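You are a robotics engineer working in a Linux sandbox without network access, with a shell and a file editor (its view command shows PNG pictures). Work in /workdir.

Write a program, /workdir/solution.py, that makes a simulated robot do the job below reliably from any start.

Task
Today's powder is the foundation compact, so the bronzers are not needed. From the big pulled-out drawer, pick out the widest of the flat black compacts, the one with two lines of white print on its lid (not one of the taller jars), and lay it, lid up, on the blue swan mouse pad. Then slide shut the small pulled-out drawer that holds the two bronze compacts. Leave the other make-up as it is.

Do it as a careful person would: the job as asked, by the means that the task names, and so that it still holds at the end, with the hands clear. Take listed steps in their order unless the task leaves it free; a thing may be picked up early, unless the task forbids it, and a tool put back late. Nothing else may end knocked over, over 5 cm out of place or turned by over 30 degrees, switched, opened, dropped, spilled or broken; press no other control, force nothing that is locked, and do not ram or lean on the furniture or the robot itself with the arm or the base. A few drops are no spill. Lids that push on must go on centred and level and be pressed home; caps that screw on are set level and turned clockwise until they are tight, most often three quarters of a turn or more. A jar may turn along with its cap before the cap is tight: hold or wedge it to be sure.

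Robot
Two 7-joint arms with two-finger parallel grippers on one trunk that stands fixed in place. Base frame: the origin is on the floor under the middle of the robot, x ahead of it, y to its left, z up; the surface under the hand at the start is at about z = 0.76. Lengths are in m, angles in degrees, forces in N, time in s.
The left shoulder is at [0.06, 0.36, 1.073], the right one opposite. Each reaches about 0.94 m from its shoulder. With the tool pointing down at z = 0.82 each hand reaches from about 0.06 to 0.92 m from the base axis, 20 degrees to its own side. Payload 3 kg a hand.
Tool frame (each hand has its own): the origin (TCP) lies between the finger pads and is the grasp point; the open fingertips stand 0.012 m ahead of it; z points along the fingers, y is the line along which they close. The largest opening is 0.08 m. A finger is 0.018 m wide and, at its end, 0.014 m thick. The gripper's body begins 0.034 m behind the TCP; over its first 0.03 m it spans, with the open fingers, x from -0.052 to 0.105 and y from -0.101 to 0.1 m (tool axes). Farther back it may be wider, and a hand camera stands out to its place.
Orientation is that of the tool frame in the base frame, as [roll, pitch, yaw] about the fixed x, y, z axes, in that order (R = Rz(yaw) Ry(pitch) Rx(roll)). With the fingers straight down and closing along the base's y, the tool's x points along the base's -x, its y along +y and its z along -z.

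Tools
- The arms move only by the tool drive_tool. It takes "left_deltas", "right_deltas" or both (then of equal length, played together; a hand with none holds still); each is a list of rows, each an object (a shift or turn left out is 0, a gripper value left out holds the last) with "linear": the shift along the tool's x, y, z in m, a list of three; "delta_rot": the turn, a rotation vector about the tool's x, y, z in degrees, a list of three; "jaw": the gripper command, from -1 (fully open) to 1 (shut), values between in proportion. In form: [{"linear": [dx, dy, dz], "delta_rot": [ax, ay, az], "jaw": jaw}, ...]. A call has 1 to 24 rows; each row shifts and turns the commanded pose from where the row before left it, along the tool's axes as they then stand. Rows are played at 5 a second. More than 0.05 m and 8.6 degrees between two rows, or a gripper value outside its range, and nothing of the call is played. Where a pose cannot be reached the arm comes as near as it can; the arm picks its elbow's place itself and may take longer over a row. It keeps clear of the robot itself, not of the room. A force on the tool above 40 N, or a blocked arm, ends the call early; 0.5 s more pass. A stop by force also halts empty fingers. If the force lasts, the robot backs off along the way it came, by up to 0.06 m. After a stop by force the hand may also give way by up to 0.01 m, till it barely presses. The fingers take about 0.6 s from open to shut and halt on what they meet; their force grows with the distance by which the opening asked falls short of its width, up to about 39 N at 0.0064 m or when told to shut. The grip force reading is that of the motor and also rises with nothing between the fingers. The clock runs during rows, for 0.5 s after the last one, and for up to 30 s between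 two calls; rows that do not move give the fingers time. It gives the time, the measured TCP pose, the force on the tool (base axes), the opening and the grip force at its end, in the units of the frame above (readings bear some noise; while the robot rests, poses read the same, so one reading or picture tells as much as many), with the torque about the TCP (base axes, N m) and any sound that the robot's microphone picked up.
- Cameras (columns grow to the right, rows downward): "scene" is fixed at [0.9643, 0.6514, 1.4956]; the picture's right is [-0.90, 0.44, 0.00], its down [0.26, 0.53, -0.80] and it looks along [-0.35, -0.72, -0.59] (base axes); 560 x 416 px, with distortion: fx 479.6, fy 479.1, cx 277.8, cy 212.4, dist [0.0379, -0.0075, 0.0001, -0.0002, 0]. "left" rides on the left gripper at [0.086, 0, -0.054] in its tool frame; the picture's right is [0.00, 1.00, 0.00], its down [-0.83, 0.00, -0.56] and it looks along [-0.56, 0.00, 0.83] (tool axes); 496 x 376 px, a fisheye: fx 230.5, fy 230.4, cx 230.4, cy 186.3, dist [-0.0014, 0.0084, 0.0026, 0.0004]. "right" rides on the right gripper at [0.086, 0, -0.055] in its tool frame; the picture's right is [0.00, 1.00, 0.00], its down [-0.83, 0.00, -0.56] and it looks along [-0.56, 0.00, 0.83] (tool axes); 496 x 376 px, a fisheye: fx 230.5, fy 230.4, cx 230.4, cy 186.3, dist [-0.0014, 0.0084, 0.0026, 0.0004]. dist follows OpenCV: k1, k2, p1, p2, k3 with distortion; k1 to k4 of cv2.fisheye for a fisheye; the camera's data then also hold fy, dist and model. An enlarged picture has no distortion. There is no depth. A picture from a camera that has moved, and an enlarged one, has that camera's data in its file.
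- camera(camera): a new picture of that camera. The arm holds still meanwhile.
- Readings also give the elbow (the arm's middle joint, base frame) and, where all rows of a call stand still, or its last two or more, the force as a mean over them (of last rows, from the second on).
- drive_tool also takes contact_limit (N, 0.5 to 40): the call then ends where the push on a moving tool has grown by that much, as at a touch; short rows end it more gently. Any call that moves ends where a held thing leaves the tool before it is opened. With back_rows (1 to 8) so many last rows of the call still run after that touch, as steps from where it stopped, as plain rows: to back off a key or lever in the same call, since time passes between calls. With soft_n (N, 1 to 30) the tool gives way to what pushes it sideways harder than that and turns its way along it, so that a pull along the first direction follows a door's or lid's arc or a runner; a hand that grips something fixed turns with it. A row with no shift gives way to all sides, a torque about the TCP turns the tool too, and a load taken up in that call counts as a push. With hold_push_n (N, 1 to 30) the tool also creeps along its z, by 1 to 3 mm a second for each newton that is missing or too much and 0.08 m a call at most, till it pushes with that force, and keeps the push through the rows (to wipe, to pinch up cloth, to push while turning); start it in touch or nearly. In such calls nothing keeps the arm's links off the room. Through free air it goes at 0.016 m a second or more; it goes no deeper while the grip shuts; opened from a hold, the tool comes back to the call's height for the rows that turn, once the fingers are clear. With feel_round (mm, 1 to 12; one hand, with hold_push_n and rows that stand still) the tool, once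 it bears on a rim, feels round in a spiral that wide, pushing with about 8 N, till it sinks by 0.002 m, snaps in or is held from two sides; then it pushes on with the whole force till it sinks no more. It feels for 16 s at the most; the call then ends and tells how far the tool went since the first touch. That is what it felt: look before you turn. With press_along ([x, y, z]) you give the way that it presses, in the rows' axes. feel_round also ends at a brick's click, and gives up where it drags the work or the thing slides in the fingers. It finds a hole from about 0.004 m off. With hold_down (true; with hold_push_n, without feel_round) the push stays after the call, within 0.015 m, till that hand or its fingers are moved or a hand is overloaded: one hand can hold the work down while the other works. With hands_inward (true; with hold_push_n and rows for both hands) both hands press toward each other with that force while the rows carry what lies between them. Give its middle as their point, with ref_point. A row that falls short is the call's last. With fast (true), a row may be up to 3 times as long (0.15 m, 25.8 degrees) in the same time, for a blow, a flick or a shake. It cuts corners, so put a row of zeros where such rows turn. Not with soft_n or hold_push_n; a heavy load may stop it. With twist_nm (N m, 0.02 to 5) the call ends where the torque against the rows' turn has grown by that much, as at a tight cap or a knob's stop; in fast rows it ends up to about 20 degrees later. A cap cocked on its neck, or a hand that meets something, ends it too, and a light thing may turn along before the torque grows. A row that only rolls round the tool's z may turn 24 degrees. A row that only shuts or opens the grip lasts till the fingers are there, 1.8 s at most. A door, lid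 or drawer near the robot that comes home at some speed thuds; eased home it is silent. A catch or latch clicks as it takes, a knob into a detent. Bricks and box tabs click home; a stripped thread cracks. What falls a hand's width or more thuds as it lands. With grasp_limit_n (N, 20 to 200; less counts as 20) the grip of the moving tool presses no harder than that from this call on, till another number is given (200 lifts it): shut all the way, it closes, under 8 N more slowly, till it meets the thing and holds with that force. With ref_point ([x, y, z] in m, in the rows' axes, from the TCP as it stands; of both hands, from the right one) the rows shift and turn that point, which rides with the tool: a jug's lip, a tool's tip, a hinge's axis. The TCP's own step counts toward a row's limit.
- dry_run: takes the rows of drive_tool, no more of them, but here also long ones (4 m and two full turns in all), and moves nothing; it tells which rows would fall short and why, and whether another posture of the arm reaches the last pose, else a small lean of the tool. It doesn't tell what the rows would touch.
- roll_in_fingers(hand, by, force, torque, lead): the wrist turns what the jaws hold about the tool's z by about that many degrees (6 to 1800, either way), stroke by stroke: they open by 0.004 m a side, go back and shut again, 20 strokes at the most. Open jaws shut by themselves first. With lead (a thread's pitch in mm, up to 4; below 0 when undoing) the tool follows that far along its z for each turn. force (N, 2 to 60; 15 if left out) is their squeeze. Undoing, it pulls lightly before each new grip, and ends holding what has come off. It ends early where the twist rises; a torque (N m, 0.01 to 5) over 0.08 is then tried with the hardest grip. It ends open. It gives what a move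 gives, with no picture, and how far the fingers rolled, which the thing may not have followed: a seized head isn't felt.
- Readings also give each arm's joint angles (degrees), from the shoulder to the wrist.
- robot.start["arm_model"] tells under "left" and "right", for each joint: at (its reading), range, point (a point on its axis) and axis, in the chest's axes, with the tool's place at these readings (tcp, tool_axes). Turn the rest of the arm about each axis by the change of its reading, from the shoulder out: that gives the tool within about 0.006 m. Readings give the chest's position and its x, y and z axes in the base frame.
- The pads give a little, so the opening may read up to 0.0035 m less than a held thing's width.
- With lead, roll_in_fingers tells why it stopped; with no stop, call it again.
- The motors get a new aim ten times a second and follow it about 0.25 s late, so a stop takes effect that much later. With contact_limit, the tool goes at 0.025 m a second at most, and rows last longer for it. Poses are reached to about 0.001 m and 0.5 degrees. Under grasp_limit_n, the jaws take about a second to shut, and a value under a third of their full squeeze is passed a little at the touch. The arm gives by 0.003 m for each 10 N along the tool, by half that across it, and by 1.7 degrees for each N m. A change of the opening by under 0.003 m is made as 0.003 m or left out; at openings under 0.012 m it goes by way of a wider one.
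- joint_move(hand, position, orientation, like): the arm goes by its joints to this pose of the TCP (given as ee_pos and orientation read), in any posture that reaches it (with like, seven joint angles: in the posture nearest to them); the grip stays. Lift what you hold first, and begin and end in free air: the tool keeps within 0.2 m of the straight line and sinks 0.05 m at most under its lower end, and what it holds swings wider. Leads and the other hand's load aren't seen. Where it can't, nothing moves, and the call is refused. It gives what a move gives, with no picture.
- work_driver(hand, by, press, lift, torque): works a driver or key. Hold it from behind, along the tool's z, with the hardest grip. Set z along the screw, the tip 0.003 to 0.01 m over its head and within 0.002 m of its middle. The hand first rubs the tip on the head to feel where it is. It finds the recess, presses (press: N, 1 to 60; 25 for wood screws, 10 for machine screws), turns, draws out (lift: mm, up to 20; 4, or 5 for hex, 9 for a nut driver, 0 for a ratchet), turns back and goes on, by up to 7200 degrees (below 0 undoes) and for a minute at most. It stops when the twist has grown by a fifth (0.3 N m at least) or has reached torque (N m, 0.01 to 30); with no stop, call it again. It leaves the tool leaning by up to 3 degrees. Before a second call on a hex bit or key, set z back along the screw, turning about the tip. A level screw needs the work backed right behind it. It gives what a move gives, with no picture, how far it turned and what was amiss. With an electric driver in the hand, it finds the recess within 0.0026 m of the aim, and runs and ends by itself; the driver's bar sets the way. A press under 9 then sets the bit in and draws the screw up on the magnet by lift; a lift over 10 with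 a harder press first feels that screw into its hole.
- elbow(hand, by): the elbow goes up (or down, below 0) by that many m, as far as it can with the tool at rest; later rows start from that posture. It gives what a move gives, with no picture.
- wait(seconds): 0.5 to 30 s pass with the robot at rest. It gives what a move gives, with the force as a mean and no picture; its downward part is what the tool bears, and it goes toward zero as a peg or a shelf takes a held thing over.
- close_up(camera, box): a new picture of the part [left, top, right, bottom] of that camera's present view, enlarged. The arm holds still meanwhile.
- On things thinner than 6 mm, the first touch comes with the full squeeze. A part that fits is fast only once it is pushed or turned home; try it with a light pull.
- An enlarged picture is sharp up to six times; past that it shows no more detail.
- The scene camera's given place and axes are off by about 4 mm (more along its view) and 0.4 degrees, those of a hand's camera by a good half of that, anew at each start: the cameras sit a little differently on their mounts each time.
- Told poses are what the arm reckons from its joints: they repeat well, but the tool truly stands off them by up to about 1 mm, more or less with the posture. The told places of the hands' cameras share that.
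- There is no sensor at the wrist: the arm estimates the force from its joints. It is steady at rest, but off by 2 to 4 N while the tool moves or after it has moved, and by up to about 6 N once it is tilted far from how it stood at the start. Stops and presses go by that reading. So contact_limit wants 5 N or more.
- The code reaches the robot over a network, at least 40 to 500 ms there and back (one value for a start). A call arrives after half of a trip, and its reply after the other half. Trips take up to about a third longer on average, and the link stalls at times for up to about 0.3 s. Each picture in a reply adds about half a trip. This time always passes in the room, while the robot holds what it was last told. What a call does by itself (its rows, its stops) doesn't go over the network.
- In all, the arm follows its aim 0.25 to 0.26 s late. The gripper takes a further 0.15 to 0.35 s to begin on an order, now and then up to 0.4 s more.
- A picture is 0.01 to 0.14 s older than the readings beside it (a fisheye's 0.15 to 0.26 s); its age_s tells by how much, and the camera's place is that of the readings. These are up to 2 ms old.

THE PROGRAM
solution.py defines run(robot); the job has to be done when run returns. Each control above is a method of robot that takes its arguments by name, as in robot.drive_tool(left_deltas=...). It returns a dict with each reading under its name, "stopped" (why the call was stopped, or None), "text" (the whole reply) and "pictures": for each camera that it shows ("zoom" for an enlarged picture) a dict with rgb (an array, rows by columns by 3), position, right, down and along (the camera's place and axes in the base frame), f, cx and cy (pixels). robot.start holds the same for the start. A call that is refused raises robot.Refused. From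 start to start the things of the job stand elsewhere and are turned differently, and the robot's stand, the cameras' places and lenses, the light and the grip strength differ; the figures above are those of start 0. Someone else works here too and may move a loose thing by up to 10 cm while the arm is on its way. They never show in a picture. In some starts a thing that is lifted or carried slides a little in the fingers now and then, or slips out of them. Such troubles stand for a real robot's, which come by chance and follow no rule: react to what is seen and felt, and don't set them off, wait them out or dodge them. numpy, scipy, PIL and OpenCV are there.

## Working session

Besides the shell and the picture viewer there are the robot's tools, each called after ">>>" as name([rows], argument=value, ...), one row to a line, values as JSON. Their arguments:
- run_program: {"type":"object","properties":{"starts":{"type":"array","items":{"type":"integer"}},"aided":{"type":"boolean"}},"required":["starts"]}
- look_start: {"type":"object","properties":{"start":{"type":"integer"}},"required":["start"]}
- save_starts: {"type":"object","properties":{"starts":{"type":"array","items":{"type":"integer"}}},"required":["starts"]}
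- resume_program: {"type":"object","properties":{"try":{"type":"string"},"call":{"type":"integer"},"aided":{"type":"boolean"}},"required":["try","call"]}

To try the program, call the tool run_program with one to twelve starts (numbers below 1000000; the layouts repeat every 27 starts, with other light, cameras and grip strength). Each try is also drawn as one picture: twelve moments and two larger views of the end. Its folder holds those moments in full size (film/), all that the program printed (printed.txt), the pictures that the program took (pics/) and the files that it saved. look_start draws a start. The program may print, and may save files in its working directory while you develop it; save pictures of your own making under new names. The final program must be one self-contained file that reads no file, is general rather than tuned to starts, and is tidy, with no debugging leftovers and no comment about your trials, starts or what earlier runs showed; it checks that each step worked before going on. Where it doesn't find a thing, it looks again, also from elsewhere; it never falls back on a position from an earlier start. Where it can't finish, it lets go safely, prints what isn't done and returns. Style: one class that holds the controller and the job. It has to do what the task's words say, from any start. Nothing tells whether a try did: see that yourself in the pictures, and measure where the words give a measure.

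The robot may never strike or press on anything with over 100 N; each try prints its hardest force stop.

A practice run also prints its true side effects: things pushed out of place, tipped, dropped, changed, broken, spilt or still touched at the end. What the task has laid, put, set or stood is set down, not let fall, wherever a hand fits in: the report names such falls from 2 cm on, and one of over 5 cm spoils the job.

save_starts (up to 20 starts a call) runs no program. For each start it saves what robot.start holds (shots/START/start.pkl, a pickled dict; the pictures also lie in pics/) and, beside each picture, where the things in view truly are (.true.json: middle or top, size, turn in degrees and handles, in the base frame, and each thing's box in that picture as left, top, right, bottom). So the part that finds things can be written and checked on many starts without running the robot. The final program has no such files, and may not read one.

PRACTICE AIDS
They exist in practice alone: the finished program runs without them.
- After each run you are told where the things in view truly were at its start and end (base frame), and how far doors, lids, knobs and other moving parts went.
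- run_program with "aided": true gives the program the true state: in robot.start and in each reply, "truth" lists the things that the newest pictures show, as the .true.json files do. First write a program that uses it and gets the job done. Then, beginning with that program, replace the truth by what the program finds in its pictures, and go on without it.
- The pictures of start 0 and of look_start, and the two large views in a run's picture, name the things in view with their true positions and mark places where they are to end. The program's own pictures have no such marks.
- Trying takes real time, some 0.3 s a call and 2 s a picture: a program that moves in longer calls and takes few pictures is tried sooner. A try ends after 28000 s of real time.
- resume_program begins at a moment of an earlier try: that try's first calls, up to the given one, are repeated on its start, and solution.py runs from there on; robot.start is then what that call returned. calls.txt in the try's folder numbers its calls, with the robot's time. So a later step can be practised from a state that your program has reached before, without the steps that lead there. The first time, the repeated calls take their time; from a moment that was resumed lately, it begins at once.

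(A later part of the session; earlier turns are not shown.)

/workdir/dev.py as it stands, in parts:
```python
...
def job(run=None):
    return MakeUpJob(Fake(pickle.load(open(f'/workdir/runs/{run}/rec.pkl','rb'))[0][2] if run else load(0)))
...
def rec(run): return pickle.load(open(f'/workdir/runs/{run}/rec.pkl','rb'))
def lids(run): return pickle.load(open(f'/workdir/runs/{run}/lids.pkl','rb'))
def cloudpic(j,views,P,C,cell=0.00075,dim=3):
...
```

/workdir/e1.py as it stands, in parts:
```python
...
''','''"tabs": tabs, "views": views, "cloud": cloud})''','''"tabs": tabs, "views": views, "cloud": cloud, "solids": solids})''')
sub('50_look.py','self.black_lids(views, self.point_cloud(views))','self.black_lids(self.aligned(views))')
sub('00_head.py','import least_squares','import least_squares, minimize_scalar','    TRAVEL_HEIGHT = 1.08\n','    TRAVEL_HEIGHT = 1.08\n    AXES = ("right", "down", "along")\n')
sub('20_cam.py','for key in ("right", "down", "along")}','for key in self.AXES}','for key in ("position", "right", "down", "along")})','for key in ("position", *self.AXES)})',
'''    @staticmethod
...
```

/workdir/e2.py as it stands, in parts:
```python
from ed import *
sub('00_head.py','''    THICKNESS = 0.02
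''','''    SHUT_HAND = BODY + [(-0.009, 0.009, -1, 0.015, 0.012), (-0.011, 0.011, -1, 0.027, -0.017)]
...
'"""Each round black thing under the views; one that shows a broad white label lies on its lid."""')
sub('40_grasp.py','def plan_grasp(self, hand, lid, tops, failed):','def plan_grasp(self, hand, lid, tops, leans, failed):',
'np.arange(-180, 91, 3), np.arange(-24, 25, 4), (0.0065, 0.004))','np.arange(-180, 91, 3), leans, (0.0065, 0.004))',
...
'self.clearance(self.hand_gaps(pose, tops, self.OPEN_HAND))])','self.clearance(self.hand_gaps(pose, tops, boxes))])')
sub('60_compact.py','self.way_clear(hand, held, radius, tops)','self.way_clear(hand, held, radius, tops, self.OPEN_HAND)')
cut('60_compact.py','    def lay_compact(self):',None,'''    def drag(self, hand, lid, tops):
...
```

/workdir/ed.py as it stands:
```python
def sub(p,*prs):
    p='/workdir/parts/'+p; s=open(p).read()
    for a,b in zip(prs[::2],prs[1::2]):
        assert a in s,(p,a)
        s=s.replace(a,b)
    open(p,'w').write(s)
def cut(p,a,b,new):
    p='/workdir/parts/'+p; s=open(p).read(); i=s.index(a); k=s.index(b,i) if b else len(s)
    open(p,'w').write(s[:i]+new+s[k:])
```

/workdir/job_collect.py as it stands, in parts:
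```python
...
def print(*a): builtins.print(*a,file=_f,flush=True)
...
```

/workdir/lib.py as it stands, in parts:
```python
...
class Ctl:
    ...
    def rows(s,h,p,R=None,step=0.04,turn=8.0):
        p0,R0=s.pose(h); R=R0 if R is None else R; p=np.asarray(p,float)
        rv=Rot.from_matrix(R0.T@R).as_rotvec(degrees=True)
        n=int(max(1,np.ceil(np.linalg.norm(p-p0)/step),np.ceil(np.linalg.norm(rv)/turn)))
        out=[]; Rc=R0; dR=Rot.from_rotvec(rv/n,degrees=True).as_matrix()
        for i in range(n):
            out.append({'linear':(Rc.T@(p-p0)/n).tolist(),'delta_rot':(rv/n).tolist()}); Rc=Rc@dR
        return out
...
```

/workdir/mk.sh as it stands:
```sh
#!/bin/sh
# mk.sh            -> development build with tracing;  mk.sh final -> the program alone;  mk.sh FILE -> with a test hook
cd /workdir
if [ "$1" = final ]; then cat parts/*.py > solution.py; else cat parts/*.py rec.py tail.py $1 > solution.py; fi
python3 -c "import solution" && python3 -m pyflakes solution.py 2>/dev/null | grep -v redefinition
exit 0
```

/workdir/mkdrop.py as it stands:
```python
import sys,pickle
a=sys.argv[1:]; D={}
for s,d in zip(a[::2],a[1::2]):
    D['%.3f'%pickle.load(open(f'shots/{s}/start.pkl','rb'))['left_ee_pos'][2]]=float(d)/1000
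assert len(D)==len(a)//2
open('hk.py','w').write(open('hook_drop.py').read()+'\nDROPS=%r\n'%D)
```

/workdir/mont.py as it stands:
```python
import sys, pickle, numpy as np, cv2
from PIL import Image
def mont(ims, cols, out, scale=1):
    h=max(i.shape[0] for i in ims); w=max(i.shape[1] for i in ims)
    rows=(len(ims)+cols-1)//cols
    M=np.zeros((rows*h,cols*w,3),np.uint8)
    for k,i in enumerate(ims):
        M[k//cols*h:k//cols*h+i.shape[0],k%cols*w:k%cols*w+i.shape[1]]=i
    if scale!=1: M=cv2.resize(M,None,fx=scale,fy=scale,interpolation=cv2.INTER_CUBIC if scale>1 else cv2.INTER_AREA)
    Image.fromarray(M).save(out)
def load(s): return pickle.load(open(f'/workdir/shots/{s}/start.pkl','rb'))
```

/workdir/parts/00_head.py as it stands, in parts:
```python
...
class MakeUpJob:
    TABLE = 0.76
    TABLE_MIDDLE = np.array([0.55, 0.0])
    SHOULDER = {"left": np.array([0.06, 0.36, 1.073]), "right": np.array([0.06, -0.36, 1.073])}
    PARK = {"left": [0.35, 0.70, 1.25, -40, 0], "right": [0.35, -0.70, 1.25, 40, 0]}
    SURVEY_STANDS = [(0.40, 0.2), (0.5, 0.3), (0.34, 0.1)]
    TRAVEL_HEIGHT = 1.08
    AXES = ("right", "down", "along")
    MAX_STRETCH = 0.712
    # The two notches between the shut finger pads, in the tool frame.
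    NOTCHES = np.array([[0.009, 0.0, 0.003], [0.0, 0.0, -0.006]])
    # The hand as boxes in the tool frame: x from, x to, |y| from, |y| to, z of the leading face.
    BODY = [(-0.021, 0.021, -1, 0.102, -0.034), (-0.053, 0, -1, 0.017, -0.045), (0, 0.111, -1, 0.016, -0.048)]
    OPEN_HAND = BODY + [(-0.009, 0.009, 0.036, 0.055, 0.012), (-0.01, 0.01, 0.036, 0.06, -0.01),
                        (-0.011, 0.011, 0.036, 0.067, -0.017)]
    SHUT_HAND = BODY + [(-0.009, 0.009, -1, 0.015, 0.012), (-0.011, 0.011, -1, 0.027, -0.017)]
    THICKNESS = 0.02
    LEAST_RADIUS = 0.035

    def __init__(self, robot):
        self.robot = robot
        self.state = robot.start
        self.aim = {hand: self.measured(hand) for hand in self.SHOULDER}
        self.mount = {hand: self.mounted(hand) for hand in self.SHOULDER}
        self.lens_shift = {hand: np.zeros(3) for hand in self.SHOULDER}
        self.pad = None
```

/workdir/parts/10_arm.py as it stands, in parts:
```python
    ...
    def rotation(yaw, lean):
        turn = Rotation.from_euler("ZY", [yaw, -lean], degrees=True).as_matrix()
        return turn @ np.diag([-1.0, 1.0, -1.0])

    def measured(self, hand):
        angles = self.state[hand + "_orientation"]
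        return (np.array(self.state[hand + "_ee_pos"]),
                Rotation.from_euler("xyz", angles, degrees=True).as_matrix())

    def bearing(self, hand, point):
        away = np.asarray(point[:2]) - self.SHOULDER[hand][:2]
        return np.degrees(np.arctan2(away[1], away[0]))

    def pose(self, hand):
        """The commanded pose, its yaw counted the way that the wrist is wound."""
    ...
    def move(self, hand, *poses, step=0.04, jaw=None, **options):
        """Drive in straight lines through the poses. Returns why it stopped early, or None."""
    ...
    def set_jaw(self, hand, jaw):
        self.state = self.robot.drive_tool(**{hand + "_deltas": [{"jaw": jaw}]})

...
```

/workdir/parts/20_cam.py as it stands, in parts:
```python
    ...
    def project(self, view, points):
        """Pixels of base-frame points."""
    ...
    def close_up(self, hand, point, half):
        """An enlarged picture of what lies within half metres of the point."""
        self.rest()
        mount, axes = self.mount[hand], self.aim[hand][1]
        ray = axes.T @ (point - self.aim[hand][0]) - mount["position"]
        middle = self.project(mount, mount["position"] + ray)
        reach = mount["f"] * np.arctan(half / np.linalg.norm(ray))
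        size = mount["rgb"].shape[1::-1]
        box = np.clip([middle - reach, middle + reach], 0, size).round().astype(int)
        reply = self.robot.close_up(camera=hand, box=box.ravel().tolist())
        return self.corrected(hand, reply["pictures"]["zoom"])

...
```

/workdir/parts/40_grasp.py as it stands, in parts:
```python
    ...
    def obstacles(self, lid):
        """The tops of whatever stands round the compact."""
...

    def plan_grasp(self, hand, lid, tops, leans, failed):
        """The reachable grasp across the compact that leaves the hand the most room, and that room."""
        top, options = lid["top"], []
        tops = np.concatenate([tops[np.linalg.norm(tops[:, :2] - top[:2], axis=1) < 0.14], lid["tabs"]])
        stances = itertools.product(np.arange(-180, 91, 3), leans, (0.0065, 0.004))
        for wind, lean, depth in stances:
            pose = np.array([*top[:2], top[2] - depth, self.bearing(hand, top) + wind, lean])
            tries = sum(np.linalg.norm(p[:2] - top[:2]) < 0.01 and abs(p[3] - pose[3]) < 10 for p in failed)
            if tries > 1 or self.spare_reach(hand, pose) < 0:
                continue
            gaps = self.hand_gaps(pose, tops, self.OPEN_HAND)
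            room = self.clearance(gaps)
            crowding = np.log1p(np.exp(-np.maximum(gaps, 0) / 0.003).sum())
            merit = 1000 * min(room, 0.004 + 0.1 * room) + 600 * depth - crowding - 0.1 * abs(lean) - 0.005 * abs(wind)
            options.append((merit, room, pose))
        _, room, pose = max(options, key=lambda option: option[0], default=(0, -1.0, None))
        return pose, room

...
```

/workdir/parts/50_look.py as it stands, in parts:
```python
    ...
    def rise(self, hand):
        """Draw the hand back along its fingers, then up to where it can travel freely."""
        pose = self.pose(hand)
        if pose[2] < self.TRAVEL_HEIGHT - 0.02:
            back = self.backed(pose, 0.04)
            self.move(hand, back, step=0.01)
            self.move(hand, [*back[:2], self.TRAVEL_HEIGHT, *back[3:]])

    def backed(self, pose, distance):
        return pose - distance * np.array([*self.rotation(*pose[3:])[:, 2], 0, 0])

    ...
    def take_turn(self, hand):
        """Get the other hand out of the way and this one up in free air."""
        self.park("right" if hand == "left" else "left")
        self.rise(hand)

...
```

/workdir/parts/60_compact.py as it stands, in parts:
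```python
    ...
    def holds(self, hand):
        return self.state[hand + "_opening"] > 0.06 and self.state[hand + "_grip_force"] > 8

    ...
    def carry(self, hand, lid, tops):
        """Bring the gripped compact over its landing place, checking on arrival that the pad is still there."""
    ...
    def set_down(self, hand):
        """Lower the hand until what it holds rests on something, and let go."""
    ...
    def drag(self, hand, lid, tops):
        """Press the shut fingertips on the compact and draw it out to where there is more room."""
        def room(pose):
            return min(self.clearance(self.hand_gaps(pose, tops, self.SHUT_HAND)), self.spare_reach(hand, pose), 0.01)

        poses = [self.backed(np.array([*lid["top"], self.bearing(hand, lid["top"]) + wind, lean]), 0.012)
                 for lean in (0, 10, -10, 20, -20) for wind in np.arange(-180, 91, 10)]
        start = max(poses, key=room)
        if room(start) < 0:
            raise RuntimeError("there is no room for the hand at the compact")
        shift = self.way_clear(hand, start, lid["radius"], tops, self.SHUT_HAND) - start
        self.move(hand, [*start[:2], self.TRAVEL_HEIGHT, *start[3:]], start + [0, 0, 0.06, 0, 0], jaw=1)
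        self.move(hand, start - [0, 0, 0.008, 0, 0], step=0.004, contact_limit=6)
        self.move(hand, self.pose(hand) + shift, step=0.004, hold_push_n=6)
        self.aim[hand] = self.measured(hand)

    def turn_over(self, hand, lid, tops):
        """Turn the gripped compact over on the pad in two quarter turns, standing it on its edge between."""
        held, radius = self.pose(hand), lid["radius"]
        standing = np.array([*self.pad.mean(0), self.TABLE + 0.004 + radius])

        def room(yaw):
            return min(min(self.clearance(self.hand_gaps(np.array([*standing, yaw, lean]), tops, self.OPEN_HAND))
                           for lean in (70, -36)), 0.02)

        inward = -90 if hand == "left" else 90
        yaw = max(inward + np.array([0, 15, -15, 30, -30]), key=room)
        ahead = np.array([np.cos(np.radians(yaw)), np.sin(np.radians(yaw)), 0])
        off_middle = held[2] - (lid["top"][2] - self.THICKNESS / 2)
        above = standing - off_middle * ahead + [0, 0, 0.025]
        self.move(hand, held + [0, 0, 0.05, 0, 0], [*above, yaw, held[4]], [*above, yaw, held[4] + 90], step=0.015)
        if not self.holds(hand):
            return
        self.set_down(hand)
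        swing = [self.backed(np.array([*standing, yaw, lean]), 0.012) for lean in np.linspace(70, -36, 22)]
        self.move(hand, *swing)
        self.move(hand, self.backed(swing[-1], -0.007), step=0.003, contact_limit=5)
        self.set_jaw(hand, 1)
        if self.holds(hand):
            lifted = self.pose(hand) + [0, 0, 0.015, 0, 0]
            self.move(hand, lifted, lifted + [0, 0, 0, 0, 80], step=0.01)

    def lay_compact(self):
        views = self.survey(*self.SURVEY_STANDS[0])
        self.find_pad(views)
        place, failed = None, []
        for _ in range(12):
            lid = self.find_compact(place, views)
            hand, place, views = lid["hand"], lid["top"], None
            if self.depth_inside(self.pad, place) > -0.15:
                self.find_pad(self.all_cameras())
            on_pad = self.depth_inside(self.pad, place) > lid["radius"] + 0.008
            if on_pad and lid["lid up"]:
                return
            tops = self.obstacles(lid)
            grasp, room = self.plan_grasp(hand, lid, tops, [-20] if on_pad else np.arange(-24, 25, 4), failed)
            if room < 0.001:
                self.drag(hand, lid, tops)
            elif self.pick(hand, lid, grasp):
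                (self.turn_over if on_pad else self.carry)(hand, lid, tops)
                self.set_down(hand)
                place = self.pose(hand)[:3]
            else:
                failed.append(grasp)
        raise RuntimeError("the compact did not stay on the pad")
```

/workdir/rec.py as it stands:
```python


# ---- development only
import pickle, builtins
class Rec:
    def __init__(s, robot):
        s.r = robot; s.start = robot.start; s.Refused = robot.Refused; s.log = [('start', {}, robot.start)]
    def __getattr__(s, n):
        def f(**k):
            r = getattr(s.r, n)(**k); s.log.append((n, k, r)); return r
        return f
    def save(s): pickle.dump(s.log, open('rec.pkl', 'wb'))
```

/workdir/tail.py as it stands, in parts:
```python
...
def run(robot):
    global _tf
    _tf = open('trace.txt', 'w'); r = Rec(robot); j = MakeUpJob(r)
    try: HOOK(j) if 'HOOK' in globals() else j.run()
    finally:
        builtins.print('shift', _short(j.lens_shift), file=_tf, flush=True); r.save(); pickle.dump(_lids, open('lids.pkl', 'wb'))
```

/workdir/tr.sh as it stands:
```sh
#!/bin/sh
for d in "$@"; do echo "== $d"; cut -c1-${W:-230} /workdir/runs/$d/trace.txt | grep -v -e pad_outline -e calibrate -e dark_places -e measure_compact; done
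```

```bash
cd /workdir && cat > t6.py <<'E'
from dev import *
def fk(M,q,chest):
    R=np.eye(3); t=np.zeros(3); pts=[]
    for p0,a0,at,a in zip(M['point'],M['axis'],M['at'],q):
        p=R@np.array(p0)+t; ax=R@np.array(a0); pts.append(p+chest)
        Q=Rotation.from_rotvec(ax*(a-at),degrees=True).as_matrix()
        R=Q@R; t=Q@(t-p)+p
    return np.array(pts), R@np.array(M['tcp'])+t+chest
for run,h,idx in (('018_start18','left',(108,109,115,120)),('018_start15','right',(109,))):
  L=rec(run); M=L[0][2]['arm_model'][h]
  for i in idx:
    r=L[i][2]; P,t=fk(M,r[h+'_joint angles'],np.array(r['chest position'])); print(i,P[[3,4,6]].round(3).tolist(),t.round(3))
E
python3 t6.py
cat > hk.py <<'E'

def HOOK(j):
    def show(tag):
        c=[t for t in j.state.get('truth') or [] if t['name']=='large black compact']
        builtins.print(tag, j.state['left_ee_pos'], j.state['left_wrist_force'], c and c[0]['centre'], j.state['stopped'] and 'STOP', file=_tf, flush=True)
    p=j.pose('left'); j.robot.camera(camera='left')
    j.move('left',[*p[:2],0.812,*p[3:]],step=0.005); show('near')
    for z in np.arange(0.810,0.7995,-0.002):
        j.move('left',[*p[:2],z,*p[3:]]); show(round(z,4))
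        if j.state['left_wrist_force'][2]>5: break
    for k in range(3):
        j.move('left', j.pose('left')+[0.012,0,0,0,0], step=0.004, hold_push_n=6); j.aim['left']=j.measured('left'); show('drag')
E
cat > /tmp/fix.py <<'E'
s=open('/workdir/tail.py').read()
if 'no pictures' not in s:
    s=s.replace("    _tf = open('trace.txt', 'w'); r = Rec(robot); j = MakeUpJob(r)\n","""    _tf = open('trace.txt', 'w')
    if not all(k in (robot.start.get('pictures') or {}) for k in ('left', 'right')):   # resumed: no pictures
        robot.start['pictures'] = {c: robot.camera(camera=c)['pictures'][c] for c in ('left', 'right', 'scene')}
    r = Rec(robot); j = MakeUpJob(r)
""")
    open('/workdir/tail.py','w').write(s)
E
python3 /tmp/fix.py; ./mk.sh hk.py
```

```text
108 [[0.174, 0.193, 1.33], [0.306, 0.019, 1.003], [0.335, -0.018, 0.873]] [0.317 0.012 0.779]
109 [[0.244, 0.334, 1.341], [0.333, 0.158, 1.001], [0.337, 0.102, 0.875]] [0.314 0.017 0.827]
115 [[0.133, 0.174, 1.331], [0.264, -0.032, 1.023], [0.299, -0.045, 0.89]] [0.314 0.011 0.808]
120 [[0.233, 0.284, 1.34], [0.31, 0.098, 1.003], [0.332, 0.077, 0.867]] [0.314 0.01  0.796]
109 [[0.19, -0.455, 1.357], [0.344, -0.417, 0.998], [0.352, -0.356, 0.873]] [ 0.329 -0.27   0.828]
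```

>>> resume_program(try="018_start14", call=55, aided=true)

```text
start 14: the program ran to its end; ended at 100 s after 14 calls; force stops 0; side effects: black compact lid is still touched; black compact was dropped, not set down; picture: runs/019_start14/film.png
truly, at the start (base frame, m): large black compact middle [0.768, 0.075, 0.778], turned -88.0 degrees; swan mouse pad top [0.433, -0.29, 0.764], turned 99.0 degrees; upper narrow unit middle drawer middle [0.902, -0.156, 1.008], slid to 0.15 (shut 0.0, open 0.176); little peach compact lid middle [0.674, 0.147, 0.783], turned to -0.0 degrees (shut 0.0, open 115.0); little peach compact middle [0.675, 0.147, 0.776], turned -110.0 degrees; lilac compact lid middle [0.674, -0.001, 0.788], turned to -0.0 degrees (shut 0.0, open 115.0); kabuki brush middle [0.762, 0.127, 0.801], turned -90.0 degrees; lilac compact middle [0.674, -0.001, 0.778], turned -50.0 degrees; large black compact lid middle [0.768, 0.075, 0.788], turned to -0.0 degrees (shut 0.0, open 115.0); sunny bronzer compact lid middle [0.878, -0.127, 1.011], turned to -0.0 degrees (shut 0.0, open 115.0)
truly, at the end (base frame, m): large black compact middle [0.772, 0.072, 0.778], turned -89.0 degrees; swan mouse pad top [0.433, -0.29, 0.764], turned 99.0 degrees; upper narrow unit middle drawer middle [0.902, -0.156, 1.008], slid to 0.15 (shut 0.0, open 0.176); large black compact lid middle [0.772, 0.072, 0.788], turned to -0.0 degrees (shut 0.0, open 115.0); kabuki brush middle [0.764, 0.127, 0.801], turned -90.0 degrees; large unit bottom drawer middle [0.806, 0.08, 0.789], slid to 0.2993 (shut 0.0, open 0.306); little peach compact lid middle [0.676, 0.147, 0.783], turned to -0.0 degrees (shut 0.0, open 115.0); lilac compact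 lid middle [0.675, -0.001, 0.788], turned to -0.0 degrees (shut 0.0, open 115.0); little peach compact middle [0.676, 0.147, 0.776], turned -110.0 degrees; lilac compact middle [0.676, -0.001, 0.778], turned -50.0 degrees; grey compact lid middle [0.8, 0.155, 0.786], turned to -0.0 degrees (shut 0.0, open 115.0); grey compact middle [0.8, 0.155, 0.777], turned 60.0 degrees; small black compact lid middle [0.841, 0.08, 0.785], turned to -0.0 degrees (shut 0.0, open 115.0); small black compact middle [0.841, 0.08, 0.777], turned 102.0 degrees; striped powder box lid middle [0.835, 0.008, 0.8], turned -78.0 degrees; striped powder box middle [0.835, 0.008, 0.788], turned -78.0 degrees
truly, parts that move: upper narrow unit middle drawer slides from 0 (shut) to 176 (open) mm: 150 at the start, 150 to 150 on the way, 150 at the end; little peach compact lid turns from 0 (shut) to 115 (open) degrees: -0 at the start, -0 to -0 on the way, -0 at the end; lilac compact lid turns from 0 (shut) to 115 (open) degrees: -0 at the start, -0 to -0 on the way, -0 at the end; large black compact lid turns from 0 (shut) to 115 (open) degrees: -0 at the start, -0 to -0 on the way, -0 at the end; sunny bronzer compact lid turns from 0 (shut) to 115 (open) degrees: -0 at the start, -0 to -0 on the way, -0 at the end; grey compact lid turns from 0 (shut) to 115 (open) degrees: -0 at the start, -0 to -0 on the way, -0 at the end; large unit bottom drawer slides from 0 (shut) to 306 (open) mm: 301 at the start, 299.3 to 301.1 on the way, 299.3 at the end; small black compact lid turns from 0 (shut) to 115 (open) degrees: -0 at the start, -0 to -0 on the way, -0 at the end
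```

```bash
cd /workdir && cat runs/$(ls runs | tail -1)/trace.txt
```

```text
near [0.6879, 0.0748, 0.8122] [-0.3, 1.2, 0.1] [0.737, 0.074, 0.778] None
0.81 [0.6876, 0.074, 0.8099] [-1.2, 2.4, -0.2] [0.737, 0.074, 0.778] None
0.808 [0.6877, 0.0741, 0.8081] [-0.6, 0.2, -1.5] [0.737, 0.074, 0.778] None
0.806 [0.6873, 0.0742, 0.8059] [0.9, -0.3, -0.2] [0.737, 0.074, 0.778] None
0.804 [0.6876, 0.0742, 0.804] [-0.2, 0.6, -1.7] [0.737, 0.074, 0.778] None
0.802 [0.6876, 0.074, 0.802] [-0.2, 0.5, 0.0] [0.737, 0.074, 0.778] None
0.8 [0.6875, 0.0741, 0.8001] [-0.8, -1.4, -1.3] [0.737, 0.074, 0.778] None
drag [0.6999, 0.0738, 0.7991] [-3.4, -0.1, 6.8] [0.748, 0.073, 0.778] None
drag [0.7126, 0.074, 0.7991] [-0.5, -0.6, 6.3] [0.76, 0.073, 0.778] None
drag [0.7244, 0.0731, 0.7991] [0.3, -1.2, 4.9] [0.772, 0.072, 0.778] None
shift {left:[0.0, 0.0, 0.0],right:[0.0, 0.0, 0.0]}
```

```bash
cd /workdir && cat > hk.py <<'E'

def HOOK(j):
    for hand,places in (('left',[(0.33,0.2),(0.31,0.02),(0.45,0.1),(0.43,-0.06)]),('right',[(0.33,-0.27),(0.43,-0.29),(0.33,-0.08),(0.43,-0.08)])):
        for P in places:
            j.take_turn(hand)
            j.move(hand,[*P,1.08,j.bearing(hand,P),0])
            res=[]
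            for wind in (-180,-135,-100,-70,-45,-20,0,45):
                yaw=j.bearing(hand,P)+wind
                key=[[1.0,wind/2+yaw-wind,0],[0.85,yaw,0],[0.78,yaw,-24],[0.78,yaw,-48],[0.83,yaw,-48],[0.83,yaw,0],[0.80,yaw,42],[0.81,yaw,0],[0.805,yaw,-48],[0.82,yaw,0],[0.785,yaw,34],[1.08,yaw,34]]
                pos,ax=j.aim[hand]; rows=[]
                for z,y,l in key:
                    p=np.array([*P,z]); R=j.rotation(y,l)
                    rows.append({'linear':(ax.T@(p-pos)).tolist(),'delta_rot':Rotation.from_matrix(ax.T@R).as_rotvec(degrees=True).tolist()}); pos,ax=p,R
                t=j.robot.dry_run(**{hand+'_deltas':rows})['text']
                res.append(f"{wind}:"+('ok' if 'every row is in reach' in t else t[:75].replace('\n',' ').replace(hand+' hand','').replace('is out of reach','')))
            builtins.print(hand,P,' | '.join(res),file=_tf,flush=True)
E
./mk.sh hk.py
```

```text
(no output)
```

>>> resume_program(try="018_start14", call=20)

```text
start 14: the program ran to its end; ended at 49 s after 76 calls; force stops 0; side effects: none; picture: runs/020_start14/film.png
truly, at the start (base frame, m): large black compact middle [0.768, 0.075, 0.778], turned -88.0 degrees; swan mouse pad top [0.433, -0.29, 0.764], turned 99.0 degrees; upper narrow unit middle drawer middle [0.902, -0.156, 1.008], slid to 0.15 (shut 0.0, open 0.176); little peach compact lid middle [0.674, 0.147, 0.783], turned to -0.0 degrees (shut 0.0, open 115.0); little peach compact middle [0.675, 0.147, 0.776], turned -110.0 degrees; lilac compact lid middle [0.674, -0.001, 0.788], turned to -0.0 degrees (shut 0.0, open 115.0); kabuki brush middle [0.762, 0.127, 0.801], turned -90.0 degrees; lilac compact middle [0.674, -0.001, 0.778], turned -50.0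 degrees; large black compact lid middle [0.768, 0.075, 0.788], turned to -0.0 degrees (shut 0.0, open 115.0); sunny bronzer compact lid middle [0.878, -0.127, 1.011], turned to -0.0 degrees (shut 0.0, open 115.0)
truly, at the end (base frame, m): large black compact middle [0.768, 0.075, 0.778], turned -88.0 degrees; swan mouse pad top [0.433, -0.29, 0.764], turned 99.0 degrees; upper narrow unit middle drawer middle [0.902, -0.156, 1.008], slid to 0.15 (shut 0.0, open 0.176); stopwatch lanyard middle [0.583, -0.189, 0.763]; stopwatch lanyard middle [0.587, -0.193, 0.762]; whistle middle [0.589, -0.215, 0.769], turned -100.0 degrees; swan mouse pad middle [0.433, -0.29, 0.762], turned 100.0 degrees; knotted lanyard hank middle [0.618, -0.182, 0.767], turned -98.0 degrees; lilac compact lid middle [0.674, -0.001, 0.788], turned to -0.0 degrees (shut 0.0, open 115.0); stopwatch lanyard middle [0.579, -0.252, 0.763]; stopwatch lanyard middle [0.574, -0.26, 0.762]; lilac compact middle [0.674, -0.001, 0.778], turned -50.0 degrees; stopwatch middle [0.622, -0.267, 0.769], turned -93.0 degrees; little peach compact lid middle [0.674, 0.147, 0.783], turned to -0.0 degrees (shut 0.0, open 115.0)
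truly, parts that move: upper narrow unit middle drawer slides from 0 (shut) to 176 (open) mm: 150 at the start, 150 to 150 on the way, 150 at the end; little peach compact lid turns from 0 (shut) to 115 (open) degrees: -0 at the start, -0 to -0 on the way, -0 at the end; lilac compact lid turns from 0 (shut) to 115 (open) degrees: -0 at the start, -0 to -0 on the way, -0 at the end; large black compact lid turns from 0 (shut) to 115 (open) degrees: -0 at the start, -0 to -0 on the way, -0 at the end; sunny bronzer compact lid turns from 0 (shut) to 115 (open) degrees: -0 at the start, -0 to -0 on the way, -0 at the end; grey compact lid turns from 0 (shut) to 115 (open) degrees: -0 at the start, -0 to -0 on the way, -0 at the end; large unit bottom drawer slides from 0 (shut) to 306 (open) mm: 301 at the start, 301 to 301 on the way, 301 at the end
```

```bash
cd /workdir && cat runs/$(ls runs | tail -1)/trace.txt
```

```text
left (0.33, 0.2) -180: would fall short: row 3, 4, 5, 6, 9, 11, 12 (row 3: joint 4, 6 at | -135:ok | -100:ok | -70:ok | -45: would fall short: row 12 (row 12: joint 4 at its end (1 is at the | -20: would fall short: row 12 (row 12: joint 5, 6 at its end (1 is at  | 0:ok | 45: would fall short: row 12 (row 12: joint 5, 6 at its end (1 is at 
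left (0.31, 0.02) -180:ok | -135:ok | -100:ok | -70:ok | -45:ok | -20:ok | 0:ok | 45:ok
left (0.45, 0.1) -180:ok | -135:ok | -100:ok | -70:ok | -45:ok | -20:ok | 0:ok | 45:ok
left (0.43, -0.06) -180:ok | -135:ok | -100:ok | -70:ok | -45:ok | -20:ok | 0:ok | 45:ok
right (0.33, -0.27) -180: would fall short: row 2, 3, 4, 5, 6, 7, 8, 9, 10, 11, 12 (row 2: | -135: would fall short: row 5 (row 5: joint 4 at its end (1 is at the  | -100:ok | -70:ok | -45: would fall short: row 12 (row 12: joint 5, 6 at its end (1 is at | -20: would fall short: row 12 (row 12: the arm would meet the robot's | 0: would fall short: row 7, 8, 12 (row 7: the arm would meet the ro | 45: would fall short: row 12 (row 12: joint 6, 7 at its end (1 is at
right (0.43, -0.29) -180: would fall short: row 2, 3, 4, 6, 7, 8, 9, 10, 11, 12 (row 2: jo | -135:ok | -100:ok | -70:ok | -45:ok | -20:ok | 0:ok | 45:ok
right (0.33, -0.08) -180: would fall short: row 2, 3, 4, 6, 7, 8, 9, 10, 11, 12 (row 2: jo | -135:ok | -100:ok | -70:ok | -45: would fall short: row 12 (row 12: joint 5, 6 at its end (1 is at | -20:ok | 0:ok | 45:ok
right (0.43, -0.08) -180: would fall short: row 2, 3, 6, 7, 8, 9, 10, 11, 12 (row 2: joint | -135:ok | -100:ok | -70:ok | -45:ok | -20:ok | 0:ok | 45:ok
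shift {left:[0.0, 0.0, 0.0],right:[0.0, 0.0, 0.0]}
```

```bash
cd /workdir && cat > e3.py <<'E'
from ed import *
sub('40_grasp.py','def plan_grasp(self, hand, lid, tops, leans, failed):','def plan_grasp(self, hand, lid, tops, winds, failed):',
'np.arange(-180, 91, 3), leans, (0.0065, 0.004))','winds, np.arange(-24, 25, 4), (0.0065, 0.004))')
sub('60_compact.py','''        self.move(hand, start - [0, 0, 0.008, 0, 0], step=0.004, contact_limit=6)
        self.move(hand, self.pose(hand) + shift, step=0.004, hold_push_n=6)
        self.aim[hand] = self.measured(hand)
''','''        if self.move(hand, start + [0, 0, 0.008, 0, 0], step=0.005, contact_limit=7):
            return
        self.move(hand, start - [0, 0, 0.006, 0, 0], step=0.002, contact_limit=6)
        if abs(self.measured(hand)[0][2] - start[2]) < 0.004:
            self.move(hand, self.pose(hand) + shift, step=0.004, hold_push_n=6)
            self.aim[hand] = self.measured(hand)
''','[-20] if on_pad else np.arange(-24, 25, 4), failed)','winds, failed)',
'''            tops = self.obstacles(lid)
''','''            tops, winds = self.obstacles(lid), np.arange(-135, -44, 3) if on_pad else np.arange(-180, 91, 3)
''','''                (self.turn_over if on_pad else self.carry)(hand, lid, tops)
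''','''                if on_pad:
                    self.turn_over(hand, lid["radius"])
                else:
                    self.carry(hand, lid, tops)
''')
cut('60_compact.py','    def turn_over(','    def lay_compact','''    def turn_over(self, hand, radius):
        """Turn the gripped compact over on the pad in two quarter turns, standing it on its edge between."""
        x, y, _, yaw, _ = self.pose(hand)
        self.set_jaw(hand, -1)
        self.move(hand, [x, y, self.PAD_TOP + 0.0175, yaw, -48])
        self.set_jaw(hand, 1)
        self.move(hand, *([x, y, self.PAD_TOP + radius + 0.015, yaw, lean] for lean in (-48, 40)), step=0.01)
        if not self.holds(hand):
            return
        self.set_down(hand)
        x, y = np.array([x, y]) + 0.0075 * self.rotation(yaw, 90)[:2, 2]
        middles = [np.array([x, y, self.PAD_TOP + radius, yaw, lean]) for lean in np.linspace(40, -48, 20)]
        self.move(hand, *(self.backed(middle, 0.012) for middle in middles))
        self.move(hand, self.backed(middles[-1], 0.005), step=0.003, contact_limit=5)
        self.set_jaw(hand, 1)
        self.move(hand, *([x, y, self.PAD_TOP + radius + 0.015, yaw, lean] for lean in (-48, 34)), step=0.01)

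''')
sub('00_head.py','    TABLE = 0.76\n','    TABLE = 0.76\n    PAD_TOP = TABLE + 0.004\n')
sub('35_table.py','self.TABLE + 0.004','self.PAD_TOP')
sub('50_look.py','self.move(hand, [*back[:2], self.TRAVEL_HEIGHT, *back[3:]])','self.move(hand, [*back[:2], self.TRAVEL_HEIGHT, back[3], 0])')
sub('20_cam.py','''        middle = self.project(mount, mount["position"] + ray)
        reach = mount["f"] * np.arctan(half / np.linalg.norm(ray))
        size = mount["rgb"].shape[1::-1]
''','''        size = np.array(mount["rgb"].shape[1::-1])
        middle = np.clip(self.project(mount, mount["position"] + ray), 0, size)
        reach = max(mount["f"] * np.arctan(half / np.linalg.norm(ray)), 30)
''')
E
python3 e3.py; grep -n "0.019)" parts/20_cam.py; python3 -c "
import numpy as np; print(230*np.arctan(0.019/0.102))"; python3 mkdrop.py 16 -150 18 -145 15 -150 17 -90 && ./mk.sh hk.py
```

```text
62:        view = self.close_up(hand, self.aim[hand][0], 0.019)
42.357678123047236
```

>>> run_program(starts=[16,18,15,17], aided=true)

```text
start 16: the program ran to its end; ended at 256 s after 144 calls; force stops 0; side effects: none; picture: runs/021_start16/film.png
truly, at the start (base frame, m): large black compact middle [0.718, 0.225, 0.778], turned -88.0 degrees; swan mouse pad top [0.348, 0.123, 0.764], turned 159.0 degrees; upper narrow unit middle drawer middle [0.852, -0.006, 1.008], slid to 0.15 (shut 0.0, open 0.176); sunny bronzer compact lid middle [0.828, 0.023, 1.011], turned to -0.0 degrees (shut 0.0, open 115.0); sunny bronzer compact middle [0.828, 0.023, 1.001], turned -78.0 degrees; amber bronzer compact lid middle [0.888, -0.036, 1.011], turned to -0.0 degrees (shut 0.0, open 115.0); amber bronzer compact middle [0.888, -0.036, 1.001], turned -78.0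 degrees; lipstick middle [0.947, -0.047, 1.058], turned -75.0 degrees; nail polish cap middle [0.931, -0.232, 0.961], turned -73.0 degrees; little peach compact lid middle [0.624, 0.297, 0.783], turned to -0.0 degrees (shut 0.0, open 115.0); stopwatch middle [0.572, -0.117, 0.769], turned -94.0 degrees; nail polish cap middle [0.937, -0.193, 0.961], turned -67.0 degrees; kabuki brush middle [0.713, 0.277, 0.801], turned -90.0 degrees; perfume roller cap middle [0.931, 0.168, 1.009], turned 96.0 degrees
truly, at the end (base frame, m): large black compact middle [0.39, 0.12, 0.77], turned -83.0 degrees; swan mouse pad top [0.348, 0.123, 0.764], turned 159.0 degrees; upper narrow unit middle drawer middle [0.852, -0.006, 1.008], slid to 0.15 (shut 0.0, open 0.176)
truly, parts that move: upper narrow unit middle drawer slides from 0 (shut) to 176 (open) mm: 150 at the start, 150 to 150 on the way, 150 at the end; sunny bronzer compact lid turns from 0 (shut) to 115 (open) degrees: -0 at the start, -0 to -0 on the way, -0 at the end; amber bronzer compact lid turns from 0 (shut) to 115 (open) degrees: -0 at the start, -0 to -0 on the way, -0 at the end; little peach compact lid turns from 0 (shut) to 115 (open) degrees: -0 at the start, -0 to -0 on the way, -0 at the end; lilac compact lid turns from 0 (shut) to 115 (open) degrees: -0 at the start, -0 to -0 on the way, -0 at the end; large black compact lid turns from 0 (shut) to 115 (open) degrees: -0 at the start, -0 to 0.2 on the way, -0 at the end; large unit bottom drawer slides from 0 (shut) to 306 (open) mm: 301 at the start, 300.7 to 301.1 on the way, 300.7 at the end; grey compact lid turns from 0 (shut) to 115 (open) degrees: -0 at the start, -0 to -0 on the way, -0 at the end

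start 18: the program ran to its end; ended at 233 s after 138 calls; force stops 0; side effects: none; picture: runs/021_start18/film.png
truly, at the start (base frame, m): large black compact middle [0.718, 0.025, 0.778], turned -88.0 degrees; swan mouse pad top [0.314, 0.015, 0.764], turned -118.0 degrees; upper narrow unit middle drawer middle [0.852, -0.206, 1.008], slid to 0.15 (shut 0.0, open 0.176); stopwatch lanyard middle [0.524, -0.31, 0.762]; whistle middle [0.539, -0.266, 0.769], turned -100.0 degrees; stopwatch middle [0.572, -0.317, 0.769], turned -94.0 degrees; stopwatch lanyard middle [0.533, -0.239, 0.763]; sunny bronzer compact lid middle [0.828, -0.177, 1.011], turned to -0.0 degrees (shut 0.0, open 115.0); sunny bronzer compact middle [0.828, -0.177, 1.001], turned -78.0 degrees; knotted lanyard hank middle [0.568, -0.232, 0.767], turned -98.0 degrees
truly, at the end (base frame, m): large black compact middle [0.307, 0.003, 0.77], turned 5.0 degrees; swan mouse pad top [0.314, 0.015, 0.764], turned -118.0 degrees; upper narrow unit middle drawer middle [0.852, -0.206, 1.008], slid to 0.15 (shut 0.0, open 0.176)
truly, parts that move: upper narrow unit middle drawer slides from 0 (shut) to 176 (open) mm: 150 at the start, 150 to 150 on the way, 150 at the end; sunny bronzer compact lid turns from 0 (shut) to 115 (open) degrees: -0 at the start, -0 to -0 on the way, -0 at the end; little peach compact lid turns from 0 (shut) to 115 (open) degrees: -0 at the start, -0 to -0 on the way, -0 at the end; lilac compact lid turns from 0 (shut) to 115 (open) degrees: -0 at the start, -0 to -0 on the way, -0 at the end; large black compact lid turns from 0 (shut) to 115 (open) degrees: -0 at the start, -0 to 0.2 on the way, -0 at the end; large unit bottom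 drawer slides from 0 (shut) to 306 (open) mm: 301 at the start, 300.9 to 301.1 on the way, 300.9 at the end; grey compact lid turns from 0 (shut) to 115 (open) degrees: -0 at the start, -0 to -0 on the way, -0 at the end; small black compact lid turns from 0 (shut) to 115 (open) degrees: -0 at the start, -0 to -0 on the way, -0 at the end

start 15: the program ran to its end; ended at 180 s after 99 calls; force stops 0; side effects: none; picture: runs/021_start15/film.png
truly, at the start (base frame, m): large black compact middle [0.718, 0.075, 0.778], turned -88.0 degrees; swan mouse pad top [0.333, -0.266, 0.764], turned 173.0 degrees; upper narrow unit middle drawer middle [0.852, -0.156, 1.008], slid to 0.15 (shut 0.0, open 0.176); sunny bronzer compact lid middle [0.828, -0.127, 1.011], turned to -0.0 degrees (shut 0.0, open 115.0); perfume roller cap middle [0.931, 0.018, 1.009], turned 96.0 degrees; sunny bronzer compact middle [0.828, -0.127, 1.001], turned -78.0 degrees; perfume roller cap middle [0.937, -0.007, 1.009], turned 87.0 degrees; kabuki brush middle [0.712, 0.127, 0.801], turned -90.0 degrees; perfume roller middle [0.965, 0.021, 1.009], turned 96.0 degrees; little peach compact lid middle [0.624, 0.147, 0.783], turned to -0.0 degrees (shut 0.0, open 115.0); lipstick middle [0.95, -0.108, 1.058], turned -95.0 degrees; large black compact lid middle [0.718, 0.075, 0.788], turned to -0.0 degrees (shut 0.0, open 115.0); perfume roller middle [0.971, -0.009, 1.009], turned 87.0 degrees; little peach compact middle [0.625, 0.147, 0.776], turned -110.0 degrees; lilac compact lid middle [0.624, -0.001, 0.788], turned to -0.0 degrees (shut 0.0, open 115.0); large unit bottom drawer middle [0.754, 0.08, 0.789], slid to 0.301 (shut 0.0, open 0.306)
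truly, at the end (base frame, m): large black compact middle [0.327, -0.27, 0.77], turned 51.0 degrees; swan mouse pad top [0.333, -0.266, 0.764], turned 173.0 degrees; upper narrow unit middle drawer middle [0.852, -0.156, 1.008], slid to 0.15 (shut 0.0, open 0.176)
truly, parts that move: upper narrow unit middle drawer slides from 0 (shut) to 176 (open) mm: 150 at the start, 150 to 150 on the way, 150 at the end; sunny bronzer compact lid turns from 0 (shut) to 115 (open) degrees: -0 at the start, -0 to -0 on the way, -0 at the end; little peach compact lid turns from 0 (shut) to 115 (open) degrees: -0 at the start, -0 to -0 on the way, -0 at the end; large black compact lid turns from 0 (shut) to 115 (open) degrees: -0 at the start, -0 to -0 on the way, -0 at the end; lilac compact lid turns from 0 (shut) to 115 (open) degrees: -0 at the start, -0 to -0 on the way, -0 at the end; large unit bottom drawer slides from 0 (shut) to 306 (open) mm: 301 at the start, 300.8 to 301.1 on the way, 300.8 at the end; amber bronzer compact lid turns from 0 (shut) to 115 (open) degrees: -0 at the start, -0 to -0 on the way, -0 at the end; grey compact lid turns from 0 (shut) to 115 (open) degrees: -0 at the start, -0 to -0 on the way, -0 at the end

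start 17: the program ran to its end; ended at 390 s after 195 calls; force stops 0; side effects: none; picture: runs/021_start17/film.png
truly, at the start (base frame, m): large black compact middle [0.768, 0.075, 0.778], turned -88.0 degrees; swan mouse pad top [0.422, 0.033, 0.764], turned 15.0 degrees; upper narrow unit middle drawer middle [0.902, -0.156, 1.008], slid to 0.15 (shut 0.0, open 0.176); sunny bronzer compact lid middle [0.878, -0.127, 1.011], turned to -0.0 degrees (shut 0.0, open 115.0); sunny bronzer compact middle [0.878, -0.127, 1.001], turned -78.0 degrees; stopwatch middle [0.622, -0.267, 0.769], turned -93.0 degrees; stopwatch lanyard middle [0.574, -0.26, 0.762]; amber bronzer compact lid middle [0.938, -0.185, 1.011], turned to -0.0 degrees (shut 0.0, open 115.0); whistle middle [0.589, -0.215, 0.769], turned -100.0 degrees; amber bronzer compact middle [0.938, -0.185, 1.001], turned -78.0 degrees; stopwatch lanyard middle [0.583, -0.189, 0.763]; knotted lanyard hank middle [0.618, -0.182, 0.767], turned -98.0 degrees; lipstick middle [0.997, -0.197, 1.058], turned -75.0 degrees
truly, at the end (base frame, m): large black compact middle [0.418, 0.029, 0.77], turned -88.0 degrees; swan mouse pad top [0.422, 0.033, 0.764], turned 15.0 degrees; upper narrow unit middle drawer middle [0.902, -0.156, 1.008], slid to 0.15 (shut 0.0, open 0.176)
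truly, parts that move: upper narrow unit middle drawer slides from 0 (shut) to 176 (open) mm: 150 at the start, 150 to 150 on the way, 150 at the end; sunny bronzer compact lid turns from 0 (shut) to 115 (open) degrees: -0 at the start, -0 to -0 on the way, -0 at the end; amber bronzer compact lid turns from 0 (shut) to 115 (open) degrees: -0 at the start, -0 to -0 on the way, -0 at the end; little peach compact lid turns from 0 (shut) to 115 (open) degrees: -0 at the start, -0 to -0 on the way, -0 at the end; lilac compact lid turns from 0 (shut) to 115 (open) degrees: -0 at the start, -0 to -0 on the way, -0 at the end; large black compact lid turns from 0 (shut) to 115 (open) degrees: -0 at the start, -0 to -0 on the way, -0 at the end; grey compact lid turns from 0 (shut) to 115 (open) degrees: -0 at the start, -0 to -0 on the way, -0 at the end; large unit bottom drawer slides from 0 (shut) to 306 (open) mm: 301 at the start, 299 to 301 on the way, 299 at the end
```

```bash
cd /workdir && python3 ev.py $(ls runs | tail -4) | cut -c1-150 | head -90
```

```text
021_start15 100 
   35l hold  tcp[-1, 1, 787] c[0, 0, 778] t0
   38l free  tcp[-155, 1, 866] c[-251, -55, 793] t49
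   72l hold  tcp[-252, -87, 775] c[-252, -89, 766] t0
   80l hold  the force on the tool c tcp[-391, -343, 779] c[-391, -345, 770] t0
   81l free  tcp[-391, -343, 779] c[-391, -345, 770] t0
021_start16 145 
   33l hold  tcp[0, 0, 786] c[0, -1, 778] t0
   36l free  tcp[-150, -7, 866] c[-211, -11, 776] t178
   74l hold  tcp[-209, -12, 774] c[-209, -12, 775] t180
   81l hold  the force on the tool c tcp[-372, -107, 778] c[-373, -107, 779] t180
   82l free  tcp[-372, -107, 778] c[-373, -107, 779] t180
   106l hold  tcp[-371, -108, 778] c[-373, -108, 779] t180
   107l free  tcp[-371, -108, 778] c[-373, -108, 779] t180
   109l hold  tcp[-371, -108, 782] c[-373, -108, 779] t180
   111l hold  the force on the tool c tcp[-370, -109, 804] c[-374, -109, 805] t93
   113l hold  the force on the tool c tcp[-371, -108, 804] c[-374, -109, 805] t93
   114l free  tcp[-371, -108, 804] c[-369, -110, 804] t86
021_start17 196 
   35l hold  tcp[0, 0, 787] c[0, 0, 778] t0
   38l free  tcp[-91, 3, 868] c[-91, 3, 778] t0
   58l free  the force on the tool c tcp[-89, 3, 805] c[-91, 3, 778] t0
   77l free  the force on the tool c tcp[-61, 3, 797] c[-62, 3, 778] t0
   95l free  the force on the tool c tcp[-60, 3, 795] c[-62, 3, 778] t0
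   114l free  the force on the tool c tcp[-61, 2, 797] c[-62, 3, 778] t0
   134l free  the force on the tool c tcp[-61, 1, 796] c[-62, 3, 778] t0
   149l free  the force on the tool c tcp[-61, 3, 805] c[-61, 3, 778] t0
   170l hold  tcp[-60, 4, 786] c[-60, 4, 778] t0
   178l hold  the force on the tool c tcp[-350, -47, 778] c[-350, -46, 770] t0
   179l free  tcp[-350, -47, 778] c[-350, -46, 770] t0
021_start18 139 
   35l hold  tcp[-1, -1, 787] c[0, -1, 778] t0
   38l free  tcp[-150, -16, 865] c[-211, -19, 776] t177
   77l hold  tcp[-216, -23, 775] c[-214, -22, 775] t180
   84l hold  the force on the tool c tcp[-403, -14, 779] c[-401, -14, 779] t180
   85l free  tcp[-403, -14, 779] c[-401, -14, 779] t180
   108l hold  tcp[-401, -15, 778] c[-401, -14, 779] t180
   109l free  tcp[-401, -15, 778] c[-401, -14, 779] t180
   111l hold  tcp[-401, -15, 782] c[-399, -14, 779] t180
   113l hold  the force on the tool c tcp[-400, -14, 805] c[-403, -15, 803] t92
   115l hold  the force on the tool c tcp[-400, -15, 805] c[-403, -16, 803] t92
   116l free  tcp[-401, -15, 805] c[-400, -16, 802] t89
   119l hold  tcp[-411, -23, 807] c[-401, -16, 802] t90
   121l hold  the force on the tool c tcp[-407, -21, 783] c[-410, -23, 771] t1
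   122l free  tcp[-408, -20, 783] c[-411, -22, 770] t0
```

```bash
cd /workdir && W=110 ./tr.sh 021_start17 | grep -e plan_grasp -e drag -e pick -e lid_shift; cat > t7.py <<'E'
from dev import *
L=rec(sys.argv[1])
for i in range(int(sys.argv[2]),int(sys.argv[3])):
    r=L[i][2]; c=[t for t in r.get('truth') or [] if t['name']=='large black compact']
    h='right' if 'right_deltas' in L[i][1] else 'left'
    print(i,L[i][0][:5],r.get('time'),r.get(h+'_ee_pos'),r.get(h+'_orientation'),r.get(h+'_opening'),c and (c[0]['centre'],c[0].get('tilt')),(r.get('stopped') or '')[:40])
E
python3 t7.py 021_start16 108 121
cat > t4.py <<'E'
from dev import *
run='021_start17'; j=job(run); ims=[]
for l in lids(run)[2:5:2]:
    tops=j.obstacles(l); ims.append(cloudpic(j,l['views'],np.concatenate([tops,l['tabs']]),l['top']))
mont(ims,2,'v/a.png')
E
python3 t4.py
```

```text
26 34.5 plan_grasp [[0.7697, 0.0754, 0.7865, -45.8507, 0.0],0.0048]
30 52.2 lid_shift [-0.0025, -0.0005]
35 62.2 pick True
55 89.7 plan_grasp [[0.6787, 0.0786, 0.787, -24.4575, -20.0],-0.0028]
59 109.0 drag None
70 122.6 plan_grasp [[0.7074, 0.0782, 0.7865, -170.5192, 0.0],0.0015]
73 136.4 lid_shift [-0.0008, 0.0]
77 144.4 pick False
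88 158.7 plan_grasp [[0.7072, 0.0783, 0.7872, -173.5247, 0.0],0.0015]
91 171.8 lid_shift [0.0, 0.0]
95 180.1 pick False
106 195.3 plan_grasp [[0.7074, 0.0784, 0.7862, 12.491, -8.0],0.0025]
110 213.2 lid_shift [-0.002, -0.0012]
114 221.4 pick False
126 240.9 plan_grasp [[0.7073, 0.0783, 0.7869, 9.4788, -8.0],0.0024]
130 259.2 lid_shift [-0.0023, -0.0015]
134 267.4 pick False
146 286.1 plan_grasp [[0.7075, 0.0783, 0.786, -161.5129, 0.0],0.0006]
150 303.4 drag None
161 317.0 plan_grasp [[0.7099, 0.0807, 0.7857, 0.7465, -8.0],0.0024]
165 334.9 lid_shift [-0.0023, -0.0015]
170 344.8 pick True
108 drive 186.8 [0.3467, 0.1168, 0.7818] [179.9, -47.8, 4.9] 0.0801 ([0.345, 0.117, 0.779], 180) 
109 drive 188.4 [0.3467, 0.1167, 0.7817] [179.9, -47.9, 4.7] 0.0762 ([0.345, 0.117, 0.779], 180) 
110 drive 192.3 [0.347, 0.1168, 0.818] [179.7, 39.8, 4.7] 0.0762 ([0.344, 0.116, 0.819], 93) 
111 drive 194.3 [0.3475, 0.1162, 0.8038] [179.9, 39.7, 4.8] 0.0762 ([0.344, 0.116, 0.805], 93) stopped in row 7 (left hand): the force 
112 drive 195.2 [0.3474, 0.1167, 0.8063] [179.8, 39.7, 4.9] 0.0762 ([0.344, 0.116, 0.808], 93) 
113 drive 196.5 [0.3474, 0.1167, 0.8037] [179.9, 39.7, 4.9] 0.0762 ([0.344, 0.116, 0.805], 93) stopped in row 3 (left hand): the force 
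114 drive 197.9 [0.3474, 0.1167, 0.8037] [179.9, 39.7, 4.9] 0.0801 ([0.349, 0.115, 0.804], 86) 
115 drive 202.6 [0.3305, 0.1154, 0.8119] [180.0, -47.7, 4.6] 0.0801 ([0.39, 0.12, 0.77], 0) 
116 drive 203.9 [0.3352, 0.1157, 0.8063] [-179.8, -47.7, 4.4] 0.0801 ([0.39, 0.12, 0.77], 0) 
117 drive 205.5 [0.3352, 0.1156, 0.8064] [-179.8, -47.7, 4.4] 0.0 ([0.39, 0.12, 0.77], 0) 
118 drive 208.8 [0.3389, 0.1151, 0.8192] [179.9, 34.4, 4.2] 0.0 ([0.39, 0.12, 0.77], 0) 
119 drive 210.3 [0.3388, 0.1158, 0.8183] [-179.5, 34.3, 4.7] 0.0798 ([0.39, 0.12, 0.77], 0) 
120 drive 212.0 [0.3618, 0.1177, 0.8519] [-179.6, 34.2, 4.7] 0.0798 ([0.39, 0.12, 0.77], 0) 
```

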